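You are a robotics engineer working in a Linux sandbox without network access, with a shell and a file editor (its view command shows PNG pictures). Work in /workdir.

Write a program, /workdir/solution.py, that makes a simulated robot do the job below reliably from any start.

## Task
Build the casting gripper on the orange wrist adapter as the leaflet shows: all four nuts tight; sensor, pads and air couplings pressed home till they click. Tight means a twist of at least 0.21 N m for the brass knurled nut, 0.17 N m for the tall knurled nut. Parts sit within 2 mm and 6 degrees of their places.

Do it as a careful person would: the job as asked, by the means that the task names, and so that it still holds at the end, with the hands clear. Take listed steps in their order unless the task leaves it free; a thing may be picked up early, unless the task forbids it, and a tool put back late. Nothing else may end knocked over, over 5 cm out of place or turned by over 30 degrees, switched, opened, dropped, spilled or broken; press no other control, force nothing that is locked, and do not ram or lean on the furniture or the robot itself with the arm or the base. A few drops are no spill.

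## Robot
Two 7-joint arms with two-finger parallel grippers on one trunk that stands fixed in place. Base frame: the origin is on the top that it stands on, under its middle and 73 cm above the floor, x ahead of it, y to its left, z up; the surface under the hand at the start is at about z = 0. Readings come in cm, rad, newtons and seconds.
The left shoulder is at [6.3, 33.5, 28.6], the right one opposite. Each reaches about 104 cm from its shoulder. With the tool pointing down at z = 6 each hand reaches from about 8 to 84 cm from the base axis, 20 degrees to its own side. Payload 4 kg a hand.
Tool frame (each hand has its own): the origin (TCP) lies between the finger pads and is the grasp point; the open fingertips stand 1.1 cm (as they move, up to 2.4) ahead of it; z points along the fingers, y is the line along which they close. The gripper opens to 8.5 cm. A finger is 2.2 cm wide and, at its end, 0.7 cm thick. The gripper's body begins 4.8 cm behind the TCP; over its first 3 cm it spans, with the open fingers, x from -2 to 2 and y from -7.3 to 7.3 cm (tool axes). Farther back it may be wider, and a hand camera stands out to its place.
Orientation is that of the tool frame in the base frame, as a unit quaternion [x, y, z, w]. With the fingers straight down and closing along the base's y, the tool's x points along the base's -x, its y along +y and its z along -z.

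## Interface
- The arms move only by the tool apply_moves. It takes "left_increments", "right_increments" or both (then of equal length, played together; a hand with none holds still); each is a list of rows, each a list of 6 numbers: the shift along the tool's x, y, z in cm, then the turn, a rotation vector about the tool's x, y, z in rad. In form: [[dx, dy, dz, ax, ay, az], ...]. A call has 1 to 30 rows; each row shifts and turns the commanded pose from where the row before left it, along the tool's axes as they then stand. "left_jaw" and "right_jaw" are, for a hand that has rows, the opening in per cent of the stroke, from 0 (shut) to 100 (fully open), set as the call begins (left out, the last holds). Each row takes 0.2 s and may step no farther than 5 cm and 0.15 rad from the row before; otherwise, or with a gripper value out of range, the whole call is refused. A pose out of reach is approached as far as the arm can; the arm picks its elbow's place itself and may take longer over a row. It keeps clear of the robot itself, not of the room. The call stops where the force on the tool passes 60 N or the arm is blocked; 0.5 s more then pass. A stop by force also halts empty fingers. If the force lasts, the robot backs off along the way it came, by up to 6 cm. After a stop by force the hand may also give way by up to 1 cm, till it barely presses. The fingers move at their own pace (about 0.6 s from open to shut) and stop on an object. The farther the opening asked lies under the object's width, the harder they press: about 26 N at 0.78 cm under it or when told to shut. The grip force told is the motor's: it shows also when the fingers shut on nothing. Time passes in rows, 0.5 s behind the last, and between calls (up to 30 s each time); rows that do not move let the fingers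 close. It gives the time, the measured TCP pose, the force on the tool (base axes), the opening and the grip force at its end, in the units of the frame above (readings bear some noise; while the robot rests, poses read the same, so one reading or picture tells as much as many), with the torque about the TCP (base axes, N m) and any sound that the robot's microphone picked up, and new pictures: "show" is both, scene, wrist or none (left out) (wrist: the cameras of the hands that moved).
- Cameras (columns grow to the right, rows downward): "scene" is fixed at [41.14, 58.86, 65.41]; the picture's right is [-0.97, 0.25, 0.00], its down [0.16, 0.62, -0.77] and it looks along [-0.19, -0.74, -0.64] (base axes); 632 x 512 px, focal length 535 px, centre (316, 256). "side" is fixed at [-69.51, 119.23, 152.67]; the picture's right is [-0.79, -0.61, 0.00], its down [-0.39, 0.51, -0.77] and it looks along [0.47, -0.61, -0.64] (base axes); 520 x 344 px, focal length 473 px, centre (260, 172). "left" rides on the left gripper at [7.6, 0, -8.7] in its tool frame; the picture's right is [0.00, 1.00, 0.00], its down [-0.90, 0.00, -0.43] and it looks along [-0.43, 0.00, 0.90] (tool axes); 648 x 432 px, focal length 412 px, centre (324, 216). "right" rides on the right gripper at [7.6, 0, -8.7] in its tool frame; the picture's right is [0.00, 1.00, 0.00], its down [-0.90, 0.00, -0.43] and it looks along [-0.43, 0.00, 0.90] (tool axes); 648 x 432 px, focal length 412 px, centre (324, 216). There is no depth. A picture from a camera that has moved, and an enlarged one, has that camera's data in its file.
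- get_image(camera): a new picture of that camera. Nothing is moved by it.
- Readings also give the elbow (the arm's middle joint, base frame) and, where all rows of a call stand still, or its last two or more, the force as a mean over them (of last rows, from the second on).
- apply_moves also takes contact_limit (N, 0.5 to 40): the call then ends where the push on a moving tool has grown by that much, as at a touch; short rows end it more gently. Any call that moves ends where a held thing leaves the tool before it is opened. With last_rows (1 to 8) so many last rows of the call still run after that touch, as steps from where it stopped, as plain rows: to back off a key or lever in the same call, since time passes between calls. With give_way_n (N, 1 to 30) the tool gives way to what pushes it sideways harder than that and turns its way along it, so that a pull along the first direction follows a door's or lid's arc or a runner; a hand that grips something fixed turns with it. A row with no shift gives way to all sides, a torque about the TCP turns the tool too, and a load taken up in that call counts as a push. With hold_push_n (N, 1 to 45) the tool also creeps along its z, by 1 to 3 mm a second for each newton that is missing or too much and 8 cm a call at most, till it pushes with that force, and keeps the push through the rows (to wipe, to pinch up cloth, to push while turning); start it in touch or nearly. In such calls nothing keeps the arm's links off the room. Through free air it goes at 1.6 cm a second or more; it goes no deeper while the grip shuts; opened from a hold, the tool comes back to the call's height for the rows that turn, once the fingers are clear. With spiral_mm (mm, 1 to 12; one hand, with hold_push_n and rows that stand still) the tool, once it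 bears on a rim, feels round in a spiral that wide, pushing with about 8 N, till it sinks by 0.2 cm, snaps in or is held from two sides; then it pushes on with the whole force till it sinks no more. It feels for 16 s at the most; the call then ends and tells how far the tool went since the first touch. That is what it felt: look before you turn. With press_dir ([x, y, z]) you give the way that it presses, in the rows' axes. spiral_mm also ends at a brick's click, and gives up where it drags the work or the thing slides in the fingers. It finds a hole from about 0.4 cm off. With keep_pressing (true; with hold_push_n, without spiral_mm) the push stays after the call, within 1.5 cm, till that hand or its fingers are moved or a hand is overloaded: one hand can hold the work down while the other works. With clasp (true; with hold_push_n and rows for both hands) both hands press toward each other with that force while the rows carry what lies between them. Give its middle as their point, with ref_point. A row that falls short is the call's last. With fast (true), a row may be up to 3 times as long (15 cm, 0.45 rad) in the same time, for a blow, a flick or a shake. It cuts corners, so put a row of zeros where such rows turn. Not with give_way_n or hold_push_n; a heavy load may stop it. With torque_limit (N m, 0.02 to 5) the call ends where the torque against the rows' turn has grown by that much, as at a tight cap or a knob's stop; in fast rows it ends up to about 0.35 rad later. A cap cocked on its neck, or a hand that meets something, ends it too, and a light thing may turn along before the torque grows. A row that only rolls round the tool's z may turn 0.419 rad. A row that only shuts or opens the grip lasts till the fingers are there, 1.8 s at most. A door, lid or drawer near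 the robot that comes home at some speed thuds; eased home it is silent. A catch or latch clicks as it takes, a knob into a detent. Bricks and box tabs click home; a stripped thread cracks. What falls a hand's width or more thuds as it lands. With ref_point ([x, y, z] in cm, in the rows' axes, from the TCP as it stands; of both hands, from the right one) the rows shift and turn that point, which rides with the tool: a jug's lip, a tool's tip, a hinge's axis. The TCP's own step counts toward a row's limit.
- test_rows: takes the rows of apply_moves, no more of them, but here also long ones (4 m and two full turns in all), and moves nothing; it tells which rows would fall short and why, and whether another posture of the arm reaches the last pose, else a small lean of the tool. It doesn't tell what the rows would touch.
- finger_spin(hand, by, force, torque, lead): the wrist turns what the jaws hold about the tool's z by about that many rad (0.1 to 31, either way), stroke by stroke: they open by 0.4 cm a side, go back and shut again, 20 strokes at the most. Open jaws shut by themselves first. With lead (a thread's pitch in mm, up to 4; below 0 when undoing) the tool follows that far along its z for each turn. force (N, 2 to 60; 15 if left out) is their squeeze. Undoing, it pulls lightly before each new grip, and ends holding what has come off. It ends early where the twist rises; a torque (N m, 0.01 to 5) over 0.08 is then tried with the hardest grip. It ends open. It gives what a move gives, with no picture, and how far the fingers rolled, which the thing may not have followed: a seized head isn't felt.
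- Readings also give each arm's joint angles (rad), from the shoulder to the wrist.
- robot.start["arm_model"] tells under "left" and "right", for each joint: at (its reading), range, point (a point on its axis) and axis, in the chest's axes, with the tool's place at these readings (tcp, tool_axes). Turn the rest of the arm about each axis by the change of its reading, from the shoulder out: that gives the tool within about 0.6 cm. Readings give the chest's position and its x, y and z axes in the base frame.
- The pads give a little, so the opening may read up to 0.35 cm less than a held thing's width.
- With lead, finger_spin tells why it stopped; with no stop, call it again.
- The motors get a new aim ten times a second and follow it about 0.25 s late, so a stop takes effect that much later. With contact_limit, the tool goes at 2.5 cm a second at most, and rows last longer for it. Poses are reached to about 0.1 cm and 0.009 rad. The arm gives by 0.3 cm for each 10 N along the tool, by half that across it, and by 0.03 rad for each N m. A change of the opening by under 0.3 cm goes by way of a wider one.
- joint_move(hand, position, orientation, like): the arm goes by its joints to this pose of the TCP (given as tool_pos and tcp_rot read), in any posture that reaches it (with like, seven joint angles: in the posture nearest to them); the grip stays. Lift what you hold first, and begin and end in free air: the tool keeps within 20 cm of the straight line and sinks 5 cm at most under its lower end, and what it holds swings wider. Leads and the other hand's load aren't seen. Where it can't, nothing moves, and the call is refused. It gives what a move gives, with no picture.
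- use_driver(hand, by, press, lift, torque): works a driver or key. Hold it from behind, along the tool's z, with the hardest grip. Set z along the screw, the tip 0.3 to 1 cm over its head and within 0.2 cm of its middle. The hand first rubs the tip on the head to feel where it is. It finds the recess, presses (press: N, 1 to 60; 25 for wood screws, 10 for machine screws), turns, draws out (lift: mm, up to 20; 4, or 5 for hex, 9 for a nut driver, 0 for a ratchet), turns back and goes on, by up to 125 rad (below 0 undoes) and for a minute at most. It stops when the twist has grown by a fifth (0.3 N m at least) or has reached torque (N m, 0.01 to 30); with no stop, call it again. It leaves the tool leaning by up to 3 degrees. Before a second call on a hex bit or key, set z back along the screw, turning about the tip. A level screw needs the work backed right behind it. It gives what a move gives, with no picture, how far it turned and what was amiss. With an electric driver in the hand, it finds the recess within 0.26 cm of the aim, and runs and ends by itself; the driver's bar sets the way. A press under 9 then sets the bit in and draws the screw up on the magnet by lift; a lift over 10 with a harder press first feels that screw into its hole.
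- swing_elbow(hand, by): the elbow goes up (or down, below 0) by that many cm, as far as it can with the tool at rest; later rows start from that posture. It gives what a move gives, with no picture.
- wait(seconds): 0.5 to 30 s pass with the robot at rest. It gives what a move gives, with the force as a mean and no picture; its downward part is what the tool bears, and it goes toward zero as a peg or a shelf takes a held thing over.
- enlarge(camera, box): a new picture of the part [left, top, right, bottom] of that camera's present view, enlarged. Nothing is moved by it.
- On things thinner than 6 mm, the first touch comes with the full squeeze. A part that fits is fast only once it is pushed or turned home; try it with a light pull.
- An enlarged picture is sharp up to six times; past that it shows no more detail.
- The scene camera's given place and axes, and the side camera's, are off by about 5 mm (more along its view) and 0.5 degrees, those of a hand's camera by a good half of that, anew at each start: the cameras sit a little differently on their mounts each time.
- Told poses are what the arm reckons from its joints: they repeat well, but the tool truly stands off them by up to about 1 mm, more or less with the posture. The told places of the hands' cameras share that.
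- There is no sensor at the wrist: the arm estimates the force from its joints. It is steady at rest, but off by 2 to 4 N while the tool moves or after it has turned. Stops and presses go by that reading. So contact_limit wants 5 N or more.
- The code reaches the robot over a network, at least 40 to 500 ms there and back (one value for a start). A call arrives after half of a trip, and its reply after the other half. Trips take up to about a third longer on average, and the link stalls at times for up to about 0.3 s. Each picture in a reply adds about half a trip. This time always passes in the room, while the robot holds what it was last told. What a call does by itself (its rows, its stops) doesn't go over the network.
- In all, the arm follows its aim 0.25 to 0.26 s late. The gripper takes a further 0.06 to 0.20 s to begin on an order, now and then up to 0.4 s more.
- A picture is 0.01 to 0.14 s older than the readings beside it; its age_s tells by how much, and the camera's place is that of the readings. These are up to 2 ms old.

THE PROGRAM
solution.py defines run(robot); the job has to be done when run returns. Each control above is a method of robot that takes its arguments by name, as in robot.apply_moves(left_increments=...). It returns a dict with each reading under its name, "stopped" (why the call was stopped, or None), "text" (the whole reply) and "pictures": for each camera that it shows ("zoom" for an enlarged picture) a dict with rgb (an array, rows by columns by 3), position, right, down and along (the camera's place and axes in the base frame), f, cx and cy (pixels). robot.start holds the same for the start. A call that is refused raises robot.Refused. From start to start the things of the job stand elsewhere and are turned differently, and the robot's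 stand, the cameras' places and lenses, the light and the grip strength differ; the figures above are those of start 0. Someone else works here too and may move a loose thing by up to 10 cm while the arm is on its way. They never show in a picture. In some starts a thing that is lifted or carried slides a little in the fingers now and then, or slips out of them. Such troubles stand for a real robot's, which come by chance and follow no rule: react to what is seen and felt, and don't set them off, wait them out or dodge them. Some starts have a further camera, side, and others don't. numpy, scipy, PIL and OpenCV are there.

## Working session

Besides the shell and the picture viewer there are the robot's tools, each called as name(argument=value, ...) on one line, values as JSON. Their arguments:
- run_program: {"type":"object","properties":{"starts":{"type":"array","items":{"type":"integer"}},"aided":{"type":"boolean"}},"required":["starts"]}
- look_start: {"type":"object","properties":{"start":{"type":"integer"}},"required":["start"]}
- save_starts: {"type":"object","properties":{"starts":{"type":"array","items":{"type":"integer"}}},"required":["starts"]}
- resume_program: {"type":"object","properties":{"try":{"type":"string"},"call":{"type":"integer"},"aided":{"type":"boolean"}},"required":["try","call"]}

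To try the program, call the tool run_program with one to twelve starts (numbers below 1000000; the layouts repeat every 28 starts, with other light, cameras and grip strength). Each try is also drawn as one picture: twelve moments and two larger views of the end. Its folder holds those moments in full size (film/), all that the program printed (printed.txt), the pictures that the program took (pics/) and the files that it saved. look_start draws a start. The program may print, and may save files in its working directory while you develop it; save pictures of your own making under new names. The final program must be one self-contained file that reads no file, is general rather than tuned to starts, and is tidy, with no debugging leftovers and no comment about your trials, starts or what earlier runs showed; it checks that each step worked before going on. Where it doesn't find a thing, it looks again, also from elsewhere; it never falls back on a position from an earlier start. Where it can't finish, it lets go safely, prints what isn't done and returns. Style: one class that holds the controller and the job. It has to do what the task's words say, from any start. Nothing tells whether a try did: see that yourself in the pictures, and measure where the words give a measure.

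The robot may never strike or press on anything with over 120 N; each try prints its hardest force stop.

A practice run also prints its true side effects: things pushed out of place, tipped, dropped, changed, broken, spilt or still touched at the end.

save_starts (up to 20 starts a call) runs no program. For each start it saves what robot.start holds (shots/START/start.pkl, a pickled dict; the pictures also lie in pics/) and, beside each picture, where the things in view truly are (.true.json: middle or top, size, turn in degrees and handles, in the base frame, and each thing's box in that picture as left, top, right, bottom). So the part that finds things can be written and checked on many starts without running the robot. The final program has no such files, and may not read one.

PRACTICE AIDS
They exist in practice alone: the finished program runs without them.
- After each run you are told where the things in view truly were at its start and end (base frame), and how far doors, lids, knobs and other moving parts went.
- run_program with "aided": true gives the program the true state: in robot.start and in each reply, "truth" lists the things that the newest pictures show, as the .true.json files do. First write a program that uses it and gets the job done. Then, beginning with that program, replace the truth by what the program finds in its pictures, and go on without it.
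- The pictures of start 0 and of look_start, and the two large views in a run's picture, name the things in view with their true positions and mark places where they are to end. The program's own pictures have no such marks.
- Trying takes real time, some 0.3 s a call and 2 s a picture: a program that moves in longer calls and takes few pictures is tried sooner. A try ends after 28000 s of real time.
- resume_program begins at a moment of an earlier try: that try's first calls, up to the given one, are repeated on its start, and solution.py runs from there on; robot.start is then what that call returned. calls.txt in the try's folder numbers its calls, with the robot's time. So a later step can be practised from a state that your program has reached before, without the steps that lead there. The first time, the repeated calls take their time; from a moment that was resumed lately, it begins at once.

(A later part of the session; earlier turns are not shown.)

```bash
cd /workdir/dev; wc -l p*.py; cat p9_job.py
```

```text
   193 p0_head.py
   158 p1_shapes.py
    84 p2_parts.py
   175 p3_vision.py
   133 p4_space.py
   154 p5_find.py
   198 p5b_identify.py
   143 p5c_grasp.py
   280 p6_motion.py
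   167 p7_survey.py
   163 p8_plan.py
   437 p9_job.py
  2285 total

    # ------------------------------------------------------------ taking a part and putting it down

    def settle(self, hand, goal, near, true, opening=None):
        """Brings the tool within near cm and true rad of a goal, aiming past it by what the arm falls short."""
        aim = goal
        for _ in range(4):
            if self.move(hand, aim, opening, step=0.5, contact_limit=15):
                raise RuntimeError(f"the {hand} hand met something as it took aim")
            distance, twist = apart(self.tool(hand), goal)
            if distance < near and twist < true:
                break
            aim = goal @ inverse(self.tool(hand)) @ aim

    def take(self, plan):
        """Looks at a part from close by, grips it and lifts it out from among the other things."""
        hand, part, grip, things = plan.hand, plan.part, plan.grip, self.things(without=plan.part)
        self.travel(hand, standoff(part.frame @ grip.tool), grip.opening)
        self.confirm(part, self.look(hand, middle_of(part), part.shape.radius + 3))
        if not any(self.takes(hand, part, [grip], things)):
            raise RuntimeError(f"the {part.kind} needs another grip")
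        goal = part.frame @ grip.tool
        self.settle(hand, standoff(goal), 0.2, 0.02)
        self.move(hand, goal @ inverse(standoff(goal)) @ self.aim(hand), contact_limit=9)
        if apart(self.tool(hand), goal)[0] > 0.45:
            raise RuntimeError(f"the {hand} hand met something on its way to the {part.kind}")
        too_low = goal[2, 3] - self.tool(hand)[2, 3]
        if too_low > 0.08:
            self.move(hand, shifted(self.aim(hand), too_low * EZ))
        self.play(hand, [self.aim(hand)], 0)
        if not -0.45 < self.width(hand) - grip.width < 0.3:
            self.play(hand, [self.aim(hand)], grip.opening)
            self.lose(part)
            raise RuntimeError(f"the {hand} hand did not get hold of the {part.kind}")
        miss = inverse(goal) @ self.tool(hand)
        part.in_hand = inverse(grip.tool @ pose(miss[:3, 3] * [1, 0, 1], turn(turn_vector(miss[:3, :3]) * EY)))
        part.grip, self.held[hand] = grip, part
        self.loose = [t for t in self.loose if t is not part]
        if self.play(hand, through([self.aim(hand)] + way_out(part, grip, things), step=1.0), contact_limit=20):
            raise RuntimeError(f"the {part.kind} caught on something")

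    def measure_hold(self, hand, view):
        """Learns from a view how the part sits in the fingers; tells whether it has slid."""
        part = self.held[hand]
        before = view.tool @ part.in_hand
        frame, shown = held_pose(part.shape, before, view)
        if shown < 0.33:
            raise RuntimeError(f"the {part.kind} does not sit in the fingers as it should")
        part.in_hand = inverse(view.tool) @ frame
        distance, twist = apart(before, frame)
        return distance > 0.6 or twist > 0.12

    def height(self, hand, place):
        """How high the held part is over a place."""
        return (self.tool(hand) @ self.held[hand].in_hand)[2, 3] - place[2, 3]

    def lower(self, hand, by, step, force):
        """Lowers the hand in short steps, till it pushes with a force at the most."""
        return self.move(hand, shifted(self.aim(hand), -by * EZ), step=step, contact_limit=force)

    def release(self, hand, opening):
        self.held[hand] = None
        self.play(hand, [self.aim(hand)], opening)

    def withdraw(self, hand):
        """Backs the hand out, along its fingers or with a load upward, as far as the arm's joints allow."""
        arm, here = self.arms[hand], self.aim(hand)
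        path = line(here, shifted(here, STANDOFF * EZ) if self.held[hand] else standoff(here), step=2)
        joints, misses = follow(arm, self.joints(hand), path)
        able = (misses < 2e-3) & (joint_room(arm, joints) > 0.02) & (joints[:, 3] > 0.2)
        self.play(hand, path[:np.argmin(np.append(able[1:], False))])

    def put_down(self, hand, place, measure=True):
        """Leaves the held part on the table, in about this pose; one that has swung far in the fingers must be looked for."""
        part = self.held[hand]
        planned = place @ part.grip.tool
        hang = carry(planned @ part.in_hand, part.shape.points)[:, 2].min()
        self.travel(hand, shifted(planned, max(STANDOFF, 3 - hang) * EZ))
        if measure:
            self.measure_hold(hand, self.look(hand))
        goal = place @ inverse(part.in_hand)
        swung = apart(goal, planned)[1] > 0.3 or self.room_at(hand, [shifted(goal, 1.5 * EZ)], part.grip.width, self.things())[0][0] < 0
        if swung:
            goal, part.in_hand = planned, inverse(planned) @ place
        self.move(hand, raised(shifted(goal, 0.8 * EZ), goal[2, 3] + 0.4 - lowest(hands_at([goal], part.grip.width))[0]),
                  step=0.5, contact_limit=12)
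        for _ in range(2):
            if self.height(hand, place) > 0.25:
                self.lower(hand, self.height(hand, place) + 0.35, 0.12, 5)
        part.frame, part.views = rocked_upright(part.shape, place), []
        self.release(hand, part.grip.width + 1.4)
        self.loose.append(part)
        if swung:
            self.lose(part)
        self.withdraw(hand)

    def put_aside(self, hand):
        """Leaves the held part in a free place, standing as well as the grip allows."""
        part = self.held[hand]
        self.put_down(hand, next(self.free_places(hand, part, part.grip, self.things()), part.frame), measure=False)

    def let_go(self, hand):
        """Lowers the held part onto whatever is under it, and leaves it there."""
        self.lower(hand, self.height(hand, pose()), 0.5, 8)
        self.release(hand, self.width(hand) + 1.4)
        self.withdraw(hand)

    def drag(self, plan):
        """Bears lightly on a part with the shut fingertips and drags it; where it ends is left to be seen."""
        hand, part = plan.hand, plan.part
        tools = [shifted(frame, -0.4 * EZ) @ plan.grip.tool for frame in (part.frame, plan.place)]
        self.travel(hand, standoff(tools[0]), 0)
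        self.lose(part)
        if not self.move(hand, backed(tools[0], 1.5), contact_limit=9):
            self.play(hand, through([self.aim(hand)] + tools, step=0.3), contact_limit=22)
        self.withdraw(hand)

    def shift_part(self, plan):
        if plan.grip.width:
            self.take(plan)
            self.put_down(plan.hand, plan.place)
        else:
            self.drag(plan)

    # ------------------------------------------------------------ fitting a part

    def seen_motion(self, view, step, screens):
        """The motion from where the step's seat is thought to be to where a view shows it."""
        motion = best_motion(self.fitted, [view], (0.5, 0.4, 0.3, 0.2, 0.15, 0.1, 0.07), (0.15, 0.15, 0.05, 0.002, 0.002, 0.005), screens)
        if step.host is None:
            return motion
        host = self.steps[step.host].part
        others = [thing(t.shape, motion @ t.frame) for t in self.fitted if t is not host]
        return best_motion([thing(host.shape, motion @ host.frame)], [view], (0.12, 0.08, 0.06),
                           (0.05, 0.05, 0.02, 0.002, 0.002, 0.01), screens + others) @ motion

    def feel_for_seat(self, hand):
        """Bears lightly on the held part and leads it round in a spiral; tells whether it sank, is caught or slides freely."""
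        middle, passed = shifted(self.aim(hand), -0.3 * EZ), [self.tool(hand)[:3, 3]]
        for k in range(22):
            self.move(hand, shifted(middle, (0.1 + 0.025 * k) * heading(k * np.pi / 3)), step=0.15)
            passed.append(self.tool(hand)[:3, 3])
            if passed[-1][2] < passed[0][2] - 0.2:
                self.move(hand, pose([*passed[-1][:2], middle[2, 3]], middle[:3, :3]))
                return "sank"
        self.move(hand, shifted(middle, 0.3 * EZ))
        return "caught" if np.ptp(passed, axis=0)[:2].max() < 0.62 else "free"

    def work_in(self, hand, kind, seat):
        """Bears lightly on the ring and leads it round in a small spiral, in which it slips into its snug recess."""
        middle = shifted(self.aim(hand), (kind.rim - 0.3 - self.height(hand, seat)) * EZ)
        self.move(hand, middle, step=0.15)
        self.play(hand, [shifted(middle, min(0.08 + 0.025 * k, 0.45) * heading(k * np.pi / 3)) for k in range(24)] + [middle])
        self.lower(hand, self.height(hand, seat) + 0.2, 0.1, 7)
        return self.height(hand, seat) < kind.rim - 0.11

    def dip_over_ring(self, hand, seat):
        """Dips the body, from one side of its play on the studs after another, till it goes over the ring and home."""
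        middle = shifted(self.aim(hand), (1.0 - self.height(hand, seat)) * EZ)
        for k in range(20):
            side = bool(k) * heading(2.6 * k)
            dip = [0 * side, 0.45 * side, 0.25 * side, 0.25 * side - 0.75 * EZ] if k else [-0.75 * EZ]
            self.play(hand, through([self.aim(hand)] + [shifted(middle, by) for by in dip], step=0.2))
            if self.height(hand, seat) < 0.5:
                self.move(hand, shifted(middle, -0.8 * EZ), step=0.2)
                self.move(hand, shifted(middle, -1.3 * EZ), step=0.2)
                if self.height(hand, seat) < 0.3:
                    return True
        return False

    def enter(self, hand, kind, seat):
        """Lowers the held part into its seat, as far as it goes without force; tells whether it got there."""
        goal = shifted(seat, (kind.rim + 0.4) * EZ) @ inverse(self.held[hand].in_hand)
        self.settle(hand, goal, 0.07, 0.004 if self.held[hand].kind == "body" else 0.012)
        if self.held[hand].kind == "ring":
            return self.work_in(hand, kind, seat)
        for attempt, force in enumerate((6, 12, 12, 12, 16)):
            felt = attempt > 1 and self.feel_for_seat(hand)
            if felt == "free":
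                return False
            self.lower(hand, self.height(hand, seat) - kind.entered + 0.35, 0.2, 22 if felt == "caught" else force)
            height = self.height(hand, seat)
            if felt == "caught" or height < kind.entered + 0.3:
                return height < kind.rim - 0.15 and (self.held[hand].kind != "body" or self.dip_over_ring(hand, seat))
        return False

    def insert(self, hand, step):
        """Brings the held part over its seat, aims by a view of both and enters it; returns the seat as seen."""
        part, kind = self.held[hand], KINDS[step.kind]
        for _ in range(5):
            (cost,), (seat,) = self.seat_choices(hand, step, [shifted(inverse(part.in_hand), 0.3 * EZ)], self.things())
            if cost == np.inf:
                break
            self.travel(hand, shifted(seat, (kind.rim + HOVER) * EZ) @ inverse(part.in_hand))
            view = self.look(hand)
            if self.measure_hold(hand, view):
                continue
            seat = self.seen_motion(view, step, [thing(part.shape, view.tool @ part.in_hand)]) @ seat
            if self.enter(hand, kind, seat):
                return seat
            self.move(hand, raised(self.aim(hand), view.tool[2, 3]), step=0.5)
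        raise RuntimeError(f"the {step.kind} does not go into its seat")

    def press_home(self, hand, step, seat):
        """Presses a part in with the shut fingertips; tells whether it clicked or, having no catch, is felt to be down."""
        kind, home = KINDS[step.kind], "snap" in self.sounds
        down = seat[:3, 3] + (SHAPES[step.kind].high[2] + fingertip(0)) * EZ
        over = pose(down + (kind.entered + 0.8) * EZ, axes_from(-EZ, self.aim(hand)[:3, 0]))
        for force in (28, 38) if kind.clicks else (12, 20):
            if not home:
                self.move(hand, raised(self.aim(hand), over[2, 3]), step=1.5)
                self.settle(hand, over, 0.1, 0.02, opening=0)
                self.lower(hand, 3, 0.2, force)
                home = "snap" in self.sounds if kind.clicks else abs(self.tool(hand)[2, 3] - down[2]) < 0.3
        return home

    def roll_room(self, hand, axis, opening):
        """The rolls about its axis that the tool can take from this pose, in steps, in the way that tightens."""
        arm, ends = self.arms[hand], []
        for sign in (-1, 1):
            tools = np.array([axis @ pose(axes=turn(sign * ROLL_STEP * k * EZ)) for k in range(1, 27)])
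            joints = follow(arm, self.joints(hand), tools)[0][1:]
            free = (joint_room(arm, joints) > 0.12) & (sag(arm, joints) < 2.5 * MOST_SAG)
            free &= self.clearance(hand, tools, joints, opening, self.things()) > 0.05
            other = self.arm_balls(OTHER[hand], self.joints(OTHER[hand]))[0]
            free &= gap_to_balls(self.arm_balls(hand, joints), other) > 2 * SELF_GAP
            ends.append(sign * np.argmin(np.append(free, False)))
        return max(ends[0], ends[1] - 26), ends[1]

    def nut_grip(self, hand, step, seat):
        """The pose of the tool on the knurl of a nut, upright and turned as it is now."""
        kind = KINDS[step.kind]
        return pose(seat[:3, 3] + (kind.tip + 0.15 + fingertip(kind.width)) * EZ, axes_from(-EZ, self.aim(hand)[:3, 0]))

    def run_down(self, hand, step, seat):
        """Turns a nut that stands on its stud most of the way down, in long strokes with a light grip."""
        kind, axis = KINDS[step.kind], self.nut_grip(hand, step, seat)
        loose, light = kind.width + 0.7, kind.width - 0.55
        self.move(hand, axis, step=1.0)
        first, last = self.roll_room(hand, axis, loose)
        rolled = [axis @ pose(axes=turn(ROLL_STEP * k * EZ)) for k in range(first, last + 1)]
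        at, left, stops = -first, FREE_RUN, 0
        while left > 0 and stops < 3 and len(rolled) > 6:
            stroke = rolled[at:][:int(left / ROLL_STEP) + 2]
            stops += bool(self.play(hand, stroke[:1] * 2 + [shifted(tool, -0.1 * EZ) for tool in stroke], light, torque_limit=0.65))
            if self.width(hand) < light + 0.1:
                raise RuntimeError(f"the {step.kind} does not stand on its stud")
            end = min(range(at, at + len(stroke)), key=lambda k: (apart(rolled[k], self.tool(hand))[1]))
            left -= ROLL_STEP * (end - at)
            at = 0 if left > 0 else min(end, len(rolled) // 2)
            self.play(hand, [self.aim(hand)] * 2 + rolled[at:end + 1][::-1], loose)

    def tighten(self, hand, step, seat):
        """Turns a nut till its twist has risen well past what counts as tight; tells whether it has."""
        kind = KINDS[step.kind]
        for margin in (1.7, 1.7, 1.4, 1.25):
            self.move(hand, self.nut_grip(hand, step, seat), kind.width + 0.7, step=1.0)
            stopped = self.call("finger_spin", hand=hand, by=16, force=15, torque=margin * kind.twist, lead=10 * THREAD_PITCH)["stopped"]
            self.aims[hand], self.openings[hand] = self.told(hand), self.width(hand)
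            if "twist" in str(stopped) or "nothing" in str(stopped):
                return "twist" in stopped
        return False

    def seen_in_seat(self, hand, step, seat):
        """The seat itself if views show a step's part in it; else the pose near it in which they show the part, or None."""
        shape, kind, views = SHAPES[step.kind], KINDS[step.kind], []
        for view in self.seat_views(hand, thing(shape, seat)):
            view.camera = inverse(self.seen_motion(view, step, [thing(shape, seat)])) @ view.camera
            views.append(view)
            frames = [fit(shape, shifted(seat, up * EZ), views, (0.2, 0.15, 0.1, 0.08, 0.06), (0.08, 0.08, 0.1, 0.01, 0.01, 0.02), self.fitted)
                      for up in (0, 0.3, 0.6, kind.rim)]
            scores = [agreement(shape, frame, views, 0.07, self.fitted) for frame in frames]
            best = np.argmax(np.dot(scores, (1, -0.3)))
            distance, twist = apart(frames[best], seat)
            shown = np.divide(*scores[best]) > 0.33 - 0.05 * len(views)
            if shown and distance < 0.22 and twist < 0.08:
                return seat
        return frames[best] if shown else None

    def seat_views(self, hand, part):
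        """Views of a part on the gripper: from where the hand is, then from low down on further sides."""
        views = [self.look(hand)]
        yield views[0]
        for _ in range(2):
            view = self.close_view(middle_of(part), part.shape.radius + 3, views, slope=0.5)
            if view:
                views.append(view)
                yield view

    def make_fast(self, hand, step, seat):
        """Tightens a part or presses it home and backs off; tells whether it was felt to be fast, or None if it needs neither."""
        kind = KINDS[step.kind]
        means = self.tighten if kind.twist else self.press_home if kind.clicks or step.kind == "ring" else None
        fast = means and means(hand, step, seat)
        self.withdraw(hand)
        return fast

    def true_seat(self, step, frame):
        """The pose in a step's seat that is turned most like this one."""
        return min(self.seat(step) @ symmetries(step.kind), key=lambda seat: apart(seat, frame)[1])

    def finish(self, hand, step, part):
        """Makes a loose part fast in the seat in which it stands, and checks by eye that it is in its place."""
        kind, true_seat = KINDS[step.kind], self.true_seat(step, part.frame)
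        seat = pose([*part.frame[:2, 3], true_seat[2, 3]], true_seat[:3, :3])
        try:
            if kind.twist:
                self.run_down(hand, step, seat)
            fast, over = self.make_fast(hand, step, seat), self.aim(hand)
            seen = self.seen_in_seat(hand, step, true_seat)
            if fast is not None and seen is not None and seen is not true_seat:
                self.travel(hand, over, kind.width + 0.8)
                fast = self.make_fast(hand, step, seat)
                seen = self.seen_in_seat(hand, step, true_seat)
        except RuntimeError:
            self.lose(part)
            raise
        if fast or (seen is true_seat and (fast is None or kind.clicks)):
            self.loose = [t for t in self.loose if t is not part]
            step.part, part.frame = part, true_seat
            self.fitted.append(part)
            return
        if seen is None:
            self.lose(part)
        else:
            part.frame, part.views = seen, []
        raise RuntimeError(f"the {step.kind} is not fast in its place")

    def fit_part(self, hand, step):
        """Seats the held part and lets go of it."""
        part, kind, self.sounds, step.resumed = self.held[hand], KINDS[step.kind], "", 0
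        seat = self.insert(hand, step)
        if kind.clicks:
            self.lower(hand, 1.6, 0.2, 22)
        part.frame = pose([*(self.tool(hand) @ part.in_hand)[:2, 3], seat[2, 3]], seat[:3, :3])
        self.release(hand, kind.width + 0.8)
        self.loose.append(part)
        self.finish(hand, step, part)

    def stands_in_seat(self, step, part):
        """Whether a loose part is worth finishing where it is; one that is screwed or clicked down always is."""
        kind, seat = KINDS[step.kind], self.true_seat(step, part.frame)
        (x, y, z), twist = part.frame[:3, 3] - seat[:3, 3], apart(part.frame, seat)[1]
        caught = (kind.twist or kind.clicks) and z < 0.25
        return part.kind == step.kind and np.hypot(x, y) < 0.35 and twist < 0.25 and z < kind.entered + 0.3 and (caught or not step.resumed)

    def resume(self, step, part):
        """Goes on with a part that was left standing in its seat."""
        kind, tool, self.sounds = KINDS[step.kind], fitting_grips(step.kind)[0].plain, ""
        choices = [(*self.seat_choices(hand, step, [tool], self.things(without=part)), hand) for hand in HANDS]
        _, (seat,), hand = min(choices, key=lambda choice: choice[0])
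        step.resumed += 1
        self.travel(hand, shifted(seat, (kind.rim + HOVER) * EZ) @ tool, kind.width + 0.8)
        self.finish(hand, step, part)

    # ------------------------------------------------------------ the job

    def recover(self):
        """Backs both hands out of whatever they are near, and sets down what they hold."""
        for hand in HANDS:
            if gap_to_things(hands_at([self.tool(hand)], self.width(hand)), self.surroundings())[0] < 0.5:
                with contextlib.suppress(RuntimeError):
                    self.withdraw(hand)
            if self.held[hand]:
                self.put_aside(hand)

    def persist(self, piece_of_work, *arguments):
        """Repeats a piece of work till it tells that it is done, recovering from what goes wrong."""
        troubles, self.dead_ends = [], {hand: [] for hand in HANDS}
        for _ in range(ROUNDS):
            try:
                if troubles:
                    self.recover()
                if piece_of_work(*arguments):
                    return
            except SETBACKS as trouble:
                troubles.append(str(trouble))
                print(f"Setback: {trouble}.")
                if troubles.count(str(trouble)) > 4 and "slipped" not in str(trouble):
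                    break
        raise RuntimeError("the setbacks do not end")

    def clear_adapter(self):
        """Moves one of the parts that the growing gripper would hem in; tells whether none is left."""
        self.find_lost()
        plan = next(filter(None, map(self.early_plan, self.loose)), None)
        if plan:
            self.shift_part(plan)
        return not plan

    def advance(self, step):
        """Does the next thing toward a step; tells whether the step is done."""
        self.find_lost()
        if not any(part.kind == step.kind for part in self.loose):
            self.search(step.kind)
        if not any(part.kind == step.kind for part in self.loose):
            raise RuntimeError(f"the {step.kind} is nowhere to be seen")
        for part in self.loose:
            if self.stands_in_seat(step, part):
                self.resume(step, part)
                return True
        plan = self.plan_for(step)
        if plan.place is not None:
            self.shift_part(plan)
            return False
        self.take(plan)
        self.fit_part(plan.hand, step)
        return True

    def stand_clear(self):
        """Leaves both hands empty and well away from the gripper."""
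        self.recover()
        for hand in HANDS * bool(self.adapter):
            self.make_way(hand, np.array([[*middle_of(self.adapter), 15]]))
        return True

    def build(self):
        try:
            self.persist(self.survey)
            self.persist(self.clear_adapter)
            for step in self.steps:
                self.persist(self.advance, step)
        except RuntimeError as trouble:
            print(f"Giving up: {trouble}.")
        try:
            self.persist(self.stand_clear)
        except RuntimeError:
            print("The hands could not be taken clear.")
            for hand in filter(self.held.get, HANDS):
                with contextlib.suppress(RuntimeError):
                    self.let_go(hand)
        undone = [step.kind for step in self.steps if not step.part]
        print("Not fitted: " + ", ".join(undone) + "." if undone else "The gripper is built.")


def run(robot):
    CastingGripperJob(robot).build()
```

```bash
cd /workdir/dev; cat p6_motion.py
```

```text
class CastingGripperJob:
    """The controller of both arms, and the job that they do. A step that goes wrong raises a RuntimeError."""

    def __init__(self, robot):
        self.robot, self.readings = robot, dict(robot.start)
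        self.arms = {hand: read_arm(robot.start, hand) for hand in HANDS}
        self.lenses = {hand: [robot.start["pictures"][hand][key] for key in ("f", "cx", "cy")] for hand in HANDS}
        self.errors = {hand: Record(mount=np.eye(4), offset=np.zeros(3), bias=np.zeros(3), pairs=[]) for hand in HANDS}
        self.aims = {hand: self.told(hand) for hand in HANDS}
        self.openings = dict.fromkeys(HANDS, WIDE_OPEN)
        self.held = dict.fromkeys(HANDS)
        self.dead_ends = {hand: [] for hand in HANDS}
        self.random = np.random.default_rng(0)
        self.sounds = ""
        self.adapter, self.steps, self.last_seen = None, leaflet_steps(), {}
        self.room, self.furniture, self.loose, self.fitted = [thing(TABLE, pose())], [], [], []

    # ------------------------------------------------------------ readings and controls

    def call(self, control, **arguments):
        try:
            reply = getattr(self.robot, control)(**arguments)
        except self.robot.Refused as refusal:
            raise RuntimeError(f"{control} was refused: {refusal}") from refusal
        self.readings.update(reply)
        self.sounds += str(reply.get("heard", ""))
        return reply

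    def told(self, hand):
        return pose(self.readings[f"{hand}_tool_pos"], Rotation.from_quat(self.readings[f"{hand}_tcp_rot"]).as_matrix())

    def correction(self, hand):
        return self.errors[hand].offset + self.errors[hand].bias

    def tool(self, hand):
        return shifted(self.told(hand), self.correction(hand))

    def aim(self, hand):
        return shifted(self.aims[hand], self.correction(hand))

    def joints(self, hand):
        return np.array(self.readings[f"{hand}_joint angles"])

    def width(self, hand):
        return self.readings[f"{hand}_grip_width"]

    def send(self, hand, path, **options):
        """Has the arm play up to 30 rows, given as the told poses that they join; tells why it was stopped, if it was."""
        stopped = self.call("apply_moves", **{f"{hand}_increments": rows_along(path)}, **options)["stopped"] or ""
        self.aims[hand] = self.told(hand) if stopped else path[-1]
        if "on the row's line" in stopped:
            near = min(through(path, step=0.02, swing=0.01), key=lambda passed: np.dot(apart(passed, self.told(hand)), (1, 2)))
            way = unit((path[1] - path[0])[:3, 3])
            self.aims[hand] = shifted(near, way * min(way @ (self.told(hand) - near)[:3, 3], 0))
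        self.check_hold(hand, stopped)
        return stopped

    def play(self, hand, path, opening=None, **options):
        """Leads the tool along a path of poses; tells whether a limit among the options stopped it.

        An arm that is held up otherwise goes a little way back, and shuns that posture for a while.
        """
        path, at = [self.aims[hand]] + [shifted(step, -self.correction(hand)) for step in path], 0
        if opening is not None:
            self.openings[hand] = opening
            options[f"{hand}_jaw"] = float(np.clip(opening / WIDE_OPEN * 100, 0, 100))
        while at < len(path) - 1:
            stopped = self.send(hand, path[at:at + 31], **options)
            reached = at + np.argmin([np.dot(apart(passed, self.told(hand)), (1, 30)) for passed in path[at:at + 31]])
            if "asked" in stopped:
                return True
            if "left the tool" in stopped:
                path, at = [self.aims[hand]] + through([self.aims[hand]] + path[reached:]), 0
            elif stopped or np.dot(apart(self.told(hand), self.aims[hand]), (1, 8)) > 1.8:
                self.dead_ends[hand].append(link_balls(self.arms[hand], self.joints(hand)[None])[0])
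                self.send(hand, [self.told(hand)] + through([self.told(hand)] + path[:reached or 1][::-1][:5])[:30])
                raise RuntimeError(f"the {hand} arm was held up ({stopped or 'it fell short'})")
            else:
                at += 30
        return False

    def check_hold(self, hand, stopped):
        part = self.held[hand]
        if part and (self.width(hand) < part.grip.width / 2 or "left the tool" in str(stopped)):
            part.frame, self.held[hand] = self.tool(hand) @ part.in_hand, None
            self.lose(part)
            raise RuntimeError(f"the {part.kind} slipped out of the {hand} hand")

    def move(self, hand, goal, opening=None, step=4.8, **options):
        return self.play(hand, line(self.aim(hand), goal, step), opening, **options)

    def look(self, hand, target=None, span=None):
        """A view from a hand's camera; with a target, enlarged to show span cm around it."""
        picture = None
        if target is not None:
            x, y, depth = local(self.tool(hand) @ CAMERA, target)
            scale, centre = self.lenses[hand][0] / max(depth, 1), np.array(self.lenses[hand][1:])
            half = centre * max(span * scale / centre[1], 1 / 3)
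            if half[1] < 0.85 * centre[1]:
                middle = np.clip(centre + np.array([x, y]) * scale, half, 2 * centre - half)
                picture = self.call("enlarge", camera=hand, box=[int(v) for v in (*middle - half, *middle + half)])["pictures"]["zoom"]
        view = make_view(picture or self.call("get_image", camera=hand)["pictures"][hand], hand, self.errors[hand])
        view.tool = tool_by_camera(view.told, self.told(hand), self.errors[hand])
        view.screens = [thing(finger_screen(round(max(self.width(hand), 0), 1)), view.tool)]
        view.robot = np.vstack([MAST, *map(column_balls, self.arms.values()), self.arm_balls(OTHER[hand], self.joints(OTHER[hand]))[0]])
        return view

    # ------------------------------------------------------------ moving through free space

    def scenery(self, without=None):
        """The known things on the table."""
        return [t for t in self.furniture + self.fitted + self.loose if t is not without]

    def things(self, without=None):
        return self.room + self.scenery(without)

    def arm_balls(self, hand, joints):
        """Balls that fill an arm, its hand and what it holds, for rows of joint angles."""
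        joints, part = np.atleast_2d(joints), self.held[hand]
        tools = forward(self.arms[hand], joints)[0]
        load = [placed(tools @ part.in_hand, part_balls(part.shape))] if part else []
        return np.hstack([hands_at(tools, self.width(hand)), link_balls(self.arms[hand], joints), *load])

    def clearance(self, hand, tools, joints, openings, things):
        """For each pose, how far the arm stays from the things, the robot's standing parts and where it was once blocked."""
        palm, links = hands_at(tools, openings), link_balls(self.arms[hand], joints)
        standing = np.vstack([MAST, column_balls(self.arms[OTHER[hand]])])
        return np.min([gap_to_things(palm, things), gap_to_things(links, things) - 1,
                       gap_to_balls(np.hstack([palm, links]), standing) - SELF_GAP,
                       gap_to_balls(palm, column_balls(self.arms[hand])) - SELF_GAP,
                       *(np.linalg.norm(links - end, axis=2).max(axis=1) - 5 for end in self.dead_ends[hand])], axis=0)

    def room_at(self, hand, tools, openings, things):
        """The clearance at each pose (-FAR where the arm can't take it), and the joint angles there."""
        tools = np.array(tools)
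        joints, room = postures(self.arms[hand], tools)
        gaps, good = np.full(len(tools), -FAR), room > 0.08
        if good.any():
            gaps[good] = self.clearance(hand, tools[good], joints[good], np.broadcast_to(openings, len(tools))[good], things)
        return gaps, joints

    def surroundings(self):
        """What a travelling hand keeps clear of: the things, and the layers over them in which a stray part may lie."""
        layers = [thing(CLUTTER, pose())]
        if self.last_seen:
            layers.append(thing(HALO, shifted(self.adapter.frame, max(carry(t.frame, t.shape.high)[2] for t in self.fitted) * EZ)))
        return layers + self.things()

    def effort(self, hand, joints):
        """About how many seconds the arm needs to get to these joint angles."""
        return np.abs((joints - self.joints(hand)) * [2, 2, 1, 1.5, 1, 1, 1]).max(axis=-1) / 0.7

    def ways(self, hand, goal):
        """Paths to a goal, from the straight and low ones to detours."""
        arm, here = self.arms[hand], self.aim(hand)
        least = min(here[2, 3], goal[2, 3])
        for level in [least] + [z for z in (13, 17, 22, 28, 35) if z > least + 2]:
            rise, arrival = line(here, raised(here, level)), raised(goal, level)
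            (last,), room = postures(arm, [arrival])
            if room[0] > 0:
                across = sweep(arm, follow(arm, self.joints(hand), rise)[0][-1], last)[:-1]
                yield through([here] + rise * int(level > here[2, 3]) + across + [arrival] + [goal] * int(level > goal[2, 3]))
        first, last = self.joints(hand), postures(arm, [goal])[0][0]
        for _ in range(25):
            via = (first + last) / 2 + self.random.normal([0, -0.2, 0, 0, 0, 0, 0], [0.3, 0.2, 0, 0.3, 0.2, 0.3, 0.3])
            yield through([here] + sweep(arm, first, via) + sweep(arm, via, last)[:-1] + [goal])

    def route(self, hand, goal, opening):
        """A path toward the goal that keeps clear of everything, or None. It ends early where the elbow would sag."""
        arm, part, things, best = self.arms[hand], self.held[hand], self.surroundings(), (-np.inf, None)
        other = self.arm_balls(OTHER[hand], self.joints(OTHER[hand]))[0]
        standing = np.vstack([MAST, *map(column_balls, self.arms.values())])
        for path in self.ways(hand, goal):
            joints, misses = follow(arm, self.joints(hand), path)
            sags = sag(arm, joints)
            rows = 1 + np.argmax(np.append(sags[1:-1] > max(MOST_SAG, sags[0] + 2), True))
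            joints = joints[:rows + 1]
            cramped = joint_room(arm, joints[1:]).min() < min(0.03, joint_room(arm, joints[0]))
            twisted = np.abs(joints[:, 2]).max() > max(MOST_TWIST, abs(joints[0, 2]) + 0.1)
            if misses[:rows + 1].max() > 2e-3 or cramped or twisted:
                continue
            joints = np.insert(joints, range(1, len(joints)), (joints[1:] + joints[:-1]) / 2, axis=0)
            joints = np.vstack([joints, postures(arm, through(path[rows - 1:], step=2.4) + [goal])[0]])
            tools, between = forward(arm, joints)[0], gap_to_balls(self.arm_balls(hand, joints), other) - SELF_GAP
            if between[-1] < 0:
                return None
            gaps = np.minimum(self.clearance(hand, tools, joints, opening, things), between)
            if part:
                load = placed(tools @ part.in_hand, part_balls(part.shape))
                gaps = np.min([gaps, gap_to_things(load, things), gap_to_balls(load, standing) - SELF_GAP], axis=0)
            ramps = [gaps[end] - 0.15 + 0.1 * np.linalg.norm(tools[:, :3, 3] - tools[end, :3, 3], axis=1) for end in (0, -1)]
            slack = np.min(gaps - np.minimum(2.0, np.minimum(*ramps)))
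            if slack >= 0:
                return path[:rows]
            if gaps.min() > min(0.8, gaps[0] - 0.15, gaps[-1] - 0.15) and slack > best[0]:
                best = slack, path[:rows]
        return best[1]

    def raise_elbow(self, hand):
        if sag(self.arms[hand], self.joints(hand))[0] > 2:
            self.check_hold(hand, self.call("swing_elbow", hand=hand, by=40)["stopped"])

    def reach(self, hand, goal, opening=None):
        """Takes the hand to a goal through free air, raising the elbow as it sags; tells whether it got there."""
        width = self.width(hand) if self.held[hand] else self.openings[hand] if opening is None else opening
        self.raise_elbow(hand)
        if abs(self.joints(hand)[2]) > MOST_TWIST + 0.4:
            self.set_posture(hand)
        for _ in range(6):
            path = self.route(hand, goal, width)
            if not path:
                break
            self.play(hand, path, opening)
            self.raise_elbow(hand)
            distance, twist = apart(self.tool(hand), goal)
            if distance < 0.4 and twist < 0.03:
                return True
            if np.linalg.norm(self.readings[f"{hand}_ft_force"]) > 18:
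                raise RuntimeError(f"the {hand} hand met something on its way")
            if np.allclose(path[-1], goal):
                self.aims[hand] = self.told(hand)
        return False

    def make_way(self, hand, swept):
        """Takes an arm to a place of rest, well away from the swept balls."""
        arm = self.arms[hand]
        side = np.sign(arm.shoulder[1])
        rests = [pose(arm.shoulder + reach * heading(side * a) + up * EZ, axes_from(-EZ, heading(side * a + roll)))
                 for a in np.arange(-0.3, 1.8, 0.3) for reach, up in ((30, 3), (20, 10), (13, 20)) for roll in (-1.2, 0, 1.2)]
        gaps, joints = self.room_at(hand, rests, WIDE_OPEN, self.surroundings())
        worth = np.minimum(gap_to_balls(self.arm_balls(hand, joints), swept), 25) - self.effort(hand, joints) - tightness(gaps)
        rests = [rests[i] for i in sorted(np.flatnonzero(gaps > 1), key=lambda i: -worth[i])[:8]]
        if not any(self.reach(hand, rest) for rest in rests):
            self.set_posture(hand, rests)

    def set_posture(self, hand, rests=None):
        """Lifts the hand into free air and brings the arm, by its joints, into a plain posture: at one of the rests, or near by."""
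        arm, here = self.arms[hand], self.tool(hand)
        lifts = [line(here, shifted(raised(here, 36), pull * unit((arm.shoulder - here[:3, 3]) * [1, 1, 0]))) for pull in (0, 10, 20)]
        self.play(hand, min(lifts, key=lambda lift: follow(arm, self.joints(hand), lift)[1].max() > 2e-3), contact_limit=20)
        self.raise_elbow(hand)
        bearing = np.arctan2(*(self.tool(hand)[:3, 3] - arm.shoulder)[1::-1])
        rests = rests or [pose(arm.shoulder + 31 * heading(a) + 8 * EZ, axes_from(-EZ, heading(a + roll)))
                          for a in np.clip(bearing + np.array([0, -0.5, 0.5]), -1.5, 1.5) for roll in (-1.5, 0, 1.5)]
        gaps, joints = self.room_at(hand, rests, WIDE_OPEN, self.surroundings())
        for index in sorted(np.flatnonzero(gaps > 1), key=lambda i: self.effort(hand, joints[i]) + tightness(gaps[i])):
            with contextlib.suppress(RuntimeError):
                stopped = self.call("joint_move", hand=hand, position=rests[index][:3, 3].tolist(), like=joints[index].tolist(),
                                    orientation=Rotation.from_matrix(rests[index][:3, :3]).as_quat().tolist())["stopped"]
                self.aims[hand] = self.told(hand) if stopped else rests[index]
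                return

    def travel(self, hand, goal, opening=None):
        """Takes the hand to a goal through free air; the other arm makes way if need be."""
        other, there = OTHER[hand], postures(self.arms[hand], [goal])[0][0]
        for attempt in range(3):
            swept = self.arm_balls(hand, np.linspace(self.joints(hand), there, 8)).reshape(-1, 4)
            if gap_to_balls(self.arm_balls(other, self.joints(other)), swept)[0] < 7 + 5 * attempt:
                self.make_way(other, swept)
            if attempt == 2:
                self.set_posture(hand)
            if self.reach(hand, goal, opening):
                return
        raise RuntimeError(f"the {hand} hand finds no way to {goal[:3, 3].round()}")

    def go_and_look(self, hands, viewpoints, target=None, span=None):
        """A view from the handiest usable viewpoint, or None; viewpoints are pairs of a pose and a cost in seconds."""
        options = []
        for hand in hands:
            gaps, joints = self.room_at(hand, [tool for tool, _ in viewpoints], WIDE_OPEN, self.surroundings())
            options += [(viewpoints[i][1] + self.effort(hand, joints[i]) + tightness(gaps[i]), hand, i) for i in np.flatnonzero(gaps > 1)]
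        for _, hand, index in sorted(options)[:3]:
            try:
                self.travel(hand, viewpoints[index][0], WIDE_OPEN)
            except RuntimeError:
                continue
            return self.look(hand, target, span)
        return None
```

```bash
cd /workdir/dev; cat p5c_grasp.py
```

```text
# ---------------------------------------------------------------- grasps

STANDOFF = 7.5
HOVER = 4.5
TOUCHING = 0.1


def symmetries(kind):
    """The turns about its upright axis that leave a part as it is."""
    count = {"finger": 1, "body": 2}.get(kind, 24)
    return np.array([pose(axes=turn(2 * np.pi * k / count * EZ)) for k in range(count)])


def tool_poses(point, closing, down, width, pitches, depths, offsets):
    """Poses of the tool on a part, pitched away from down; the fingertips reach past the point by the depths."""
    down = unit(down - closing * (down @ closing))
    tools = np.tile(np.eye(4), (len(pitches), 1, 1))
    tools[:, :3, :3] = np.column_stack([np.cross(closing, down), closing, down]) @ turn(np.outer(pitches, EY))
    tools[:, :3, 3] = point + tools[:, :3, 0] * np.reshape(offsets, (-1, 1)) + tools[:, :3, 2] * np.reshape(depths - fingertip(width), (-1, 1))
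    return tools


def make_grip(tool, width, play, cost, **more):
    return Record(tool=tool, width=width, opening=width + 2 * play, cost=cost + 10 * (0.7 - play), **more)


@functools.lru_cache(maxsize=None)
def fitting_grips(kind):
    """The grips, from above, with which a part can be fitted; those that differ only by its symmetry share a plain pose."""
    width, tip = KINDS[kind].width, KINDS[kind].tip
    if kind == "body":
        options = [((0, y, tip + 0.8), EX, pitch, 0.8, 4 * abs(y) + 30 * abs(pitch))
                   for y in (0, -2.5, 2.5) for pitch in (0, -0.25, 0.25, -0.5, 0.5)]
    elif kind == "finger":
        options = [((x, 0, z), side * EY, 0, 0, cost) for side in (1, -1) for x, z, cost in ((2.2, tip, 0), (1.6, 1.2, 8))]
    else:
        options = [((0, 0, tip + 1.1 * abs(pitch)), EY, pitch, 0, 100 * abs(pitch)) for pitch in (0, -0.12, 0.12)]
    plains = [(tool_poses(point, closing, -EZ, width, [pitch], depth, 0)[0], cost) for point, closing, pitch, depth, cost in options]
    return [make_grip(spin @ plain, width, play, cost, plain=plain, rest=pose())
            for plain, cost in plains for spin in symmetries(kind) for play in (0.7, 0.4)]


def holds(part):
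    """Where a part can be held: points on it, each with the line along which the fingers close, the width and a cost."""
    kind, shape = KINDS[part.kind], part.shape
    if part.kind == "body":
        by_its_top = ((0.9 * np.sign(part.frame[2, 0]), 0, 1.7), EZ, 3.4, 4)
        return [((0, y, kind.waist), EX, kind.width, 2.5 * abs(y)) for y in (0, -3, 3, -4.5, 4.5, -6, 6)] + [by_its_top]
    if part.kind == "finger":
        return [((0.9, 0, 2.3), EY, 2.4, 0), ((1.1, 0, 1.1), EY, 2.4, 0), ((4.2, 0, 0.45), EY, 2.4, 4),
                ((0.9, 0, 2.5), EX, 1.8, 0), ((3.8, 0, 0.4), EZ, 0.8, 4), ((2.9, 0, 0.4), EX, 5.8, 8)]
    level = axes_from(EZ, part.frame[2, :3])[:, 1]
    bands = [(kind.waist, kind.width, 0), (kind.waist + 0.3 + 0.2 * (part.kind == "pad"), kind.width, 3)]
    bands += [(1.4, 1.48, 4)] * (part.kind == "tall nut")
    return ([(z * EZ, spin[:3, :3] @ level, width, cost) for z, width, cost in bands for spin in symmetries(part.kind)[:12]]
            + [(shape.middle, EZ, shape.high[2], 4)])


def rests(part, closing, upright):
    """The sides of a part that may point up when it is set down, each with its slant from a true rest."""
    ups, rocks = [EZ, -EZ][:1 + (part.kind == "ring")], KINDS[part.kind].rocks
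    if part.kind == "body":
        return [(turn(slant * EY) @ EZ, 0) for slant in ((-rocks, rocks) if closing[2] else (0,)) * upright]
    if upright:
        return [(turn(slant * closing) @ up, abs(slant)) for up in ups for slant in {0, -rocks, rocks} if abs(up @ closing) < 0.1]
    across = np.cross(closing, EZ) if abs(closing[2]) < 0.1 else part.frame[2, :3] * [1, 1, 0]
    ups = [EX, EY, -EY] if part.kind == "finger" else [unit(across), -unit(across)]
    return [(up, 0) for up in ups if abs(up @ closing) < 0.1]


def rocked_upright(shape, frame):
    """The pose that a part takes on the table when it is let go of in this one."""
    points, tilt = carry(frame, shape.points), angle(frame[:3, 2], EZ)
    swing = tilt * unit(np.cross(frame[:3, 2], EZ))
    return moved(frame, np.r_[0, 0, 0, swing], points[points[:, 2].argmin()]) if tilt < 0.7 else frame


def moving_grips(part, upright, count, random):
    """Grips with which a part can be taken and set down on the table, upright or lying; rest is its pose there."""
    down, askew, found = -part.frame[2, :3], 0.6 if part.kind == "body" else 0.45, []
    options = [(point, side * closing, width, cost, up, slant) for point, closing, width, cost in holds(part) for side in (1, -1)
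               if abs(down @ closing) < askew for up, slant in rests(part, closing, upright) if angle(up, -down) < 2.0]
    for point, closing, width, cost, up, slant in options:
        pitches, depths, offsets, plays = random.uniform([-1.15, 0.25, -0.8, 0.3], [1.15, 1, 0.8, 0.9], (count // len(options) + 1, 4)).T
        tools, plays = tool_poses(point, closing, down, width, pitches, depths, offsets), np.minimum(plays, 0.7).round(1)
        leans = np.array([angle(tools[:, :3, 2], way) for way in (down, -up)])
        rest = pose(-np.min(part.shape.points @ up) * EZ, axes_from(up, closing).T)
        keep = np.flatnonzero(leans.max(axis=0) < 1.15)
        if not len(keep):
            continue
        gaps = np.min([lowest(hands_at(frame @ tools[keep], width + play)) for frame in (rest, part.frame) for play in (0, 1.4)], axis=0)
        keep, gaps = keep[gaps > TOUCHING], gaps[gaps > TOUCHING]
        if len(keep):
            fits = gap_to_things(hands_at(tools[keep], width), [thing(part.shape, pose())]) > -0.07
            costs = cost + 8 * abs(down @ closing) + 18 * slant + 6 * (leans ** 2).sum(axis=0) + 8 * (1 - depths) + 4 * np.abs(offsets)
            found += [make_grip(tools[i], width, plays[i], costs[i] + 12 * max(0.45 - gap, 0), rest=rest)
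                      for i, gap in zip(keep[fits], gaps[fits])]
    return found


def dragging_grips(part, count, random):
    """Poses on a part in which the shut fingertips hover just over its top."""
    points, grips = carry(part.frame, part.shape.points), []
    tops, tips = points[points[:, 2] > points[:, 2].max() - 0.25], hand_balls(0.0)
    for bearing, lean, roll, share in random.uniform(0, [2 * np.pi, 1.15, 2 * np.pi, 1], (count, 4)):
        axes = axes_from(np.sin(lean) * heading(bearing) - np.cos(lean) * EZ, heading(roll))
        low = tips[:, :3] @ axes.T - np.outer(tips[:, 3], EZ)
        low = low[low[:, 2] < low[:, 2].min() + 0.05].mean(axis=0)
        aside = share * (random.choice(tops) - tops.mean(axis=0))
        touch = np.append((tops.mean(axis=0) + aside)[:2], tops[:, 2].max() + 0.2)
        grips.append(Record(tool=inverse(part.frame) @ pose(touch - low, axes), width=0.0, opening=0.0,
                            cost=6 * lean + 10 * np.linalg.norm(aside)))
    return grips


def standoff(tool):
    """The pose from which the hand goes in to grip."""
    return backed(tool, STANDOFF / max(-tool[2, 2], 0.6))


def strain(joints):
    """What a posture costs for fine work: a stretched arm is soft, and joints near their ends leave no room to correct."""
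    over = np.abs(joints[..., [0, 3, 6]]) - (1.6, 2.4, 2.6)
    return 25 * np.maximum(1.0 - joints[..., 3], 0) + np.maximum(over, 0) @ (25, 40, 15)


def way_out(part, grip, things):
    """The tool's poses that take a gripped part out from among the things, or None."""
    tool, best = part.frame @ grip.tool, (-0.4, None)
    sideways = [0.35 * EZ + length * heading(a) for length in (2, 4.5, 7) for a in np.arange(8) * np.pi / 4]
    for first in [EZ, -4 * tool[:3, 2], *sideways]:
        way = [shifted(tool, first), shifted(tool, first + (STANDOFF - first[2]) * EZ)]
        tools = np.array([tool] + through([tool] + way, step=0.5))
        gaps = gap_to_things(placed(tools @ inverse(grip.tool), part_balls(part.shape)), things)
        wanted = np.minimum(gaps[0] - 0.05 + 0.25 * np.linalg.norm(tools[:, :3, 3] - tool[:3, 3], axis=1), 0.25)
        palms = hands_at(tools, grip.width)
        slack = min(np.min(gaps - wanted), 4 * gap_to_things(palms, things).min(), 4 * (gap_to_balls(palms, MAST).min() - SELF_GAP))
        if slack >= 0:
            return way
        best = max(best, (slack, way), key=lambda pair: pair[0])
    return best[1]
```

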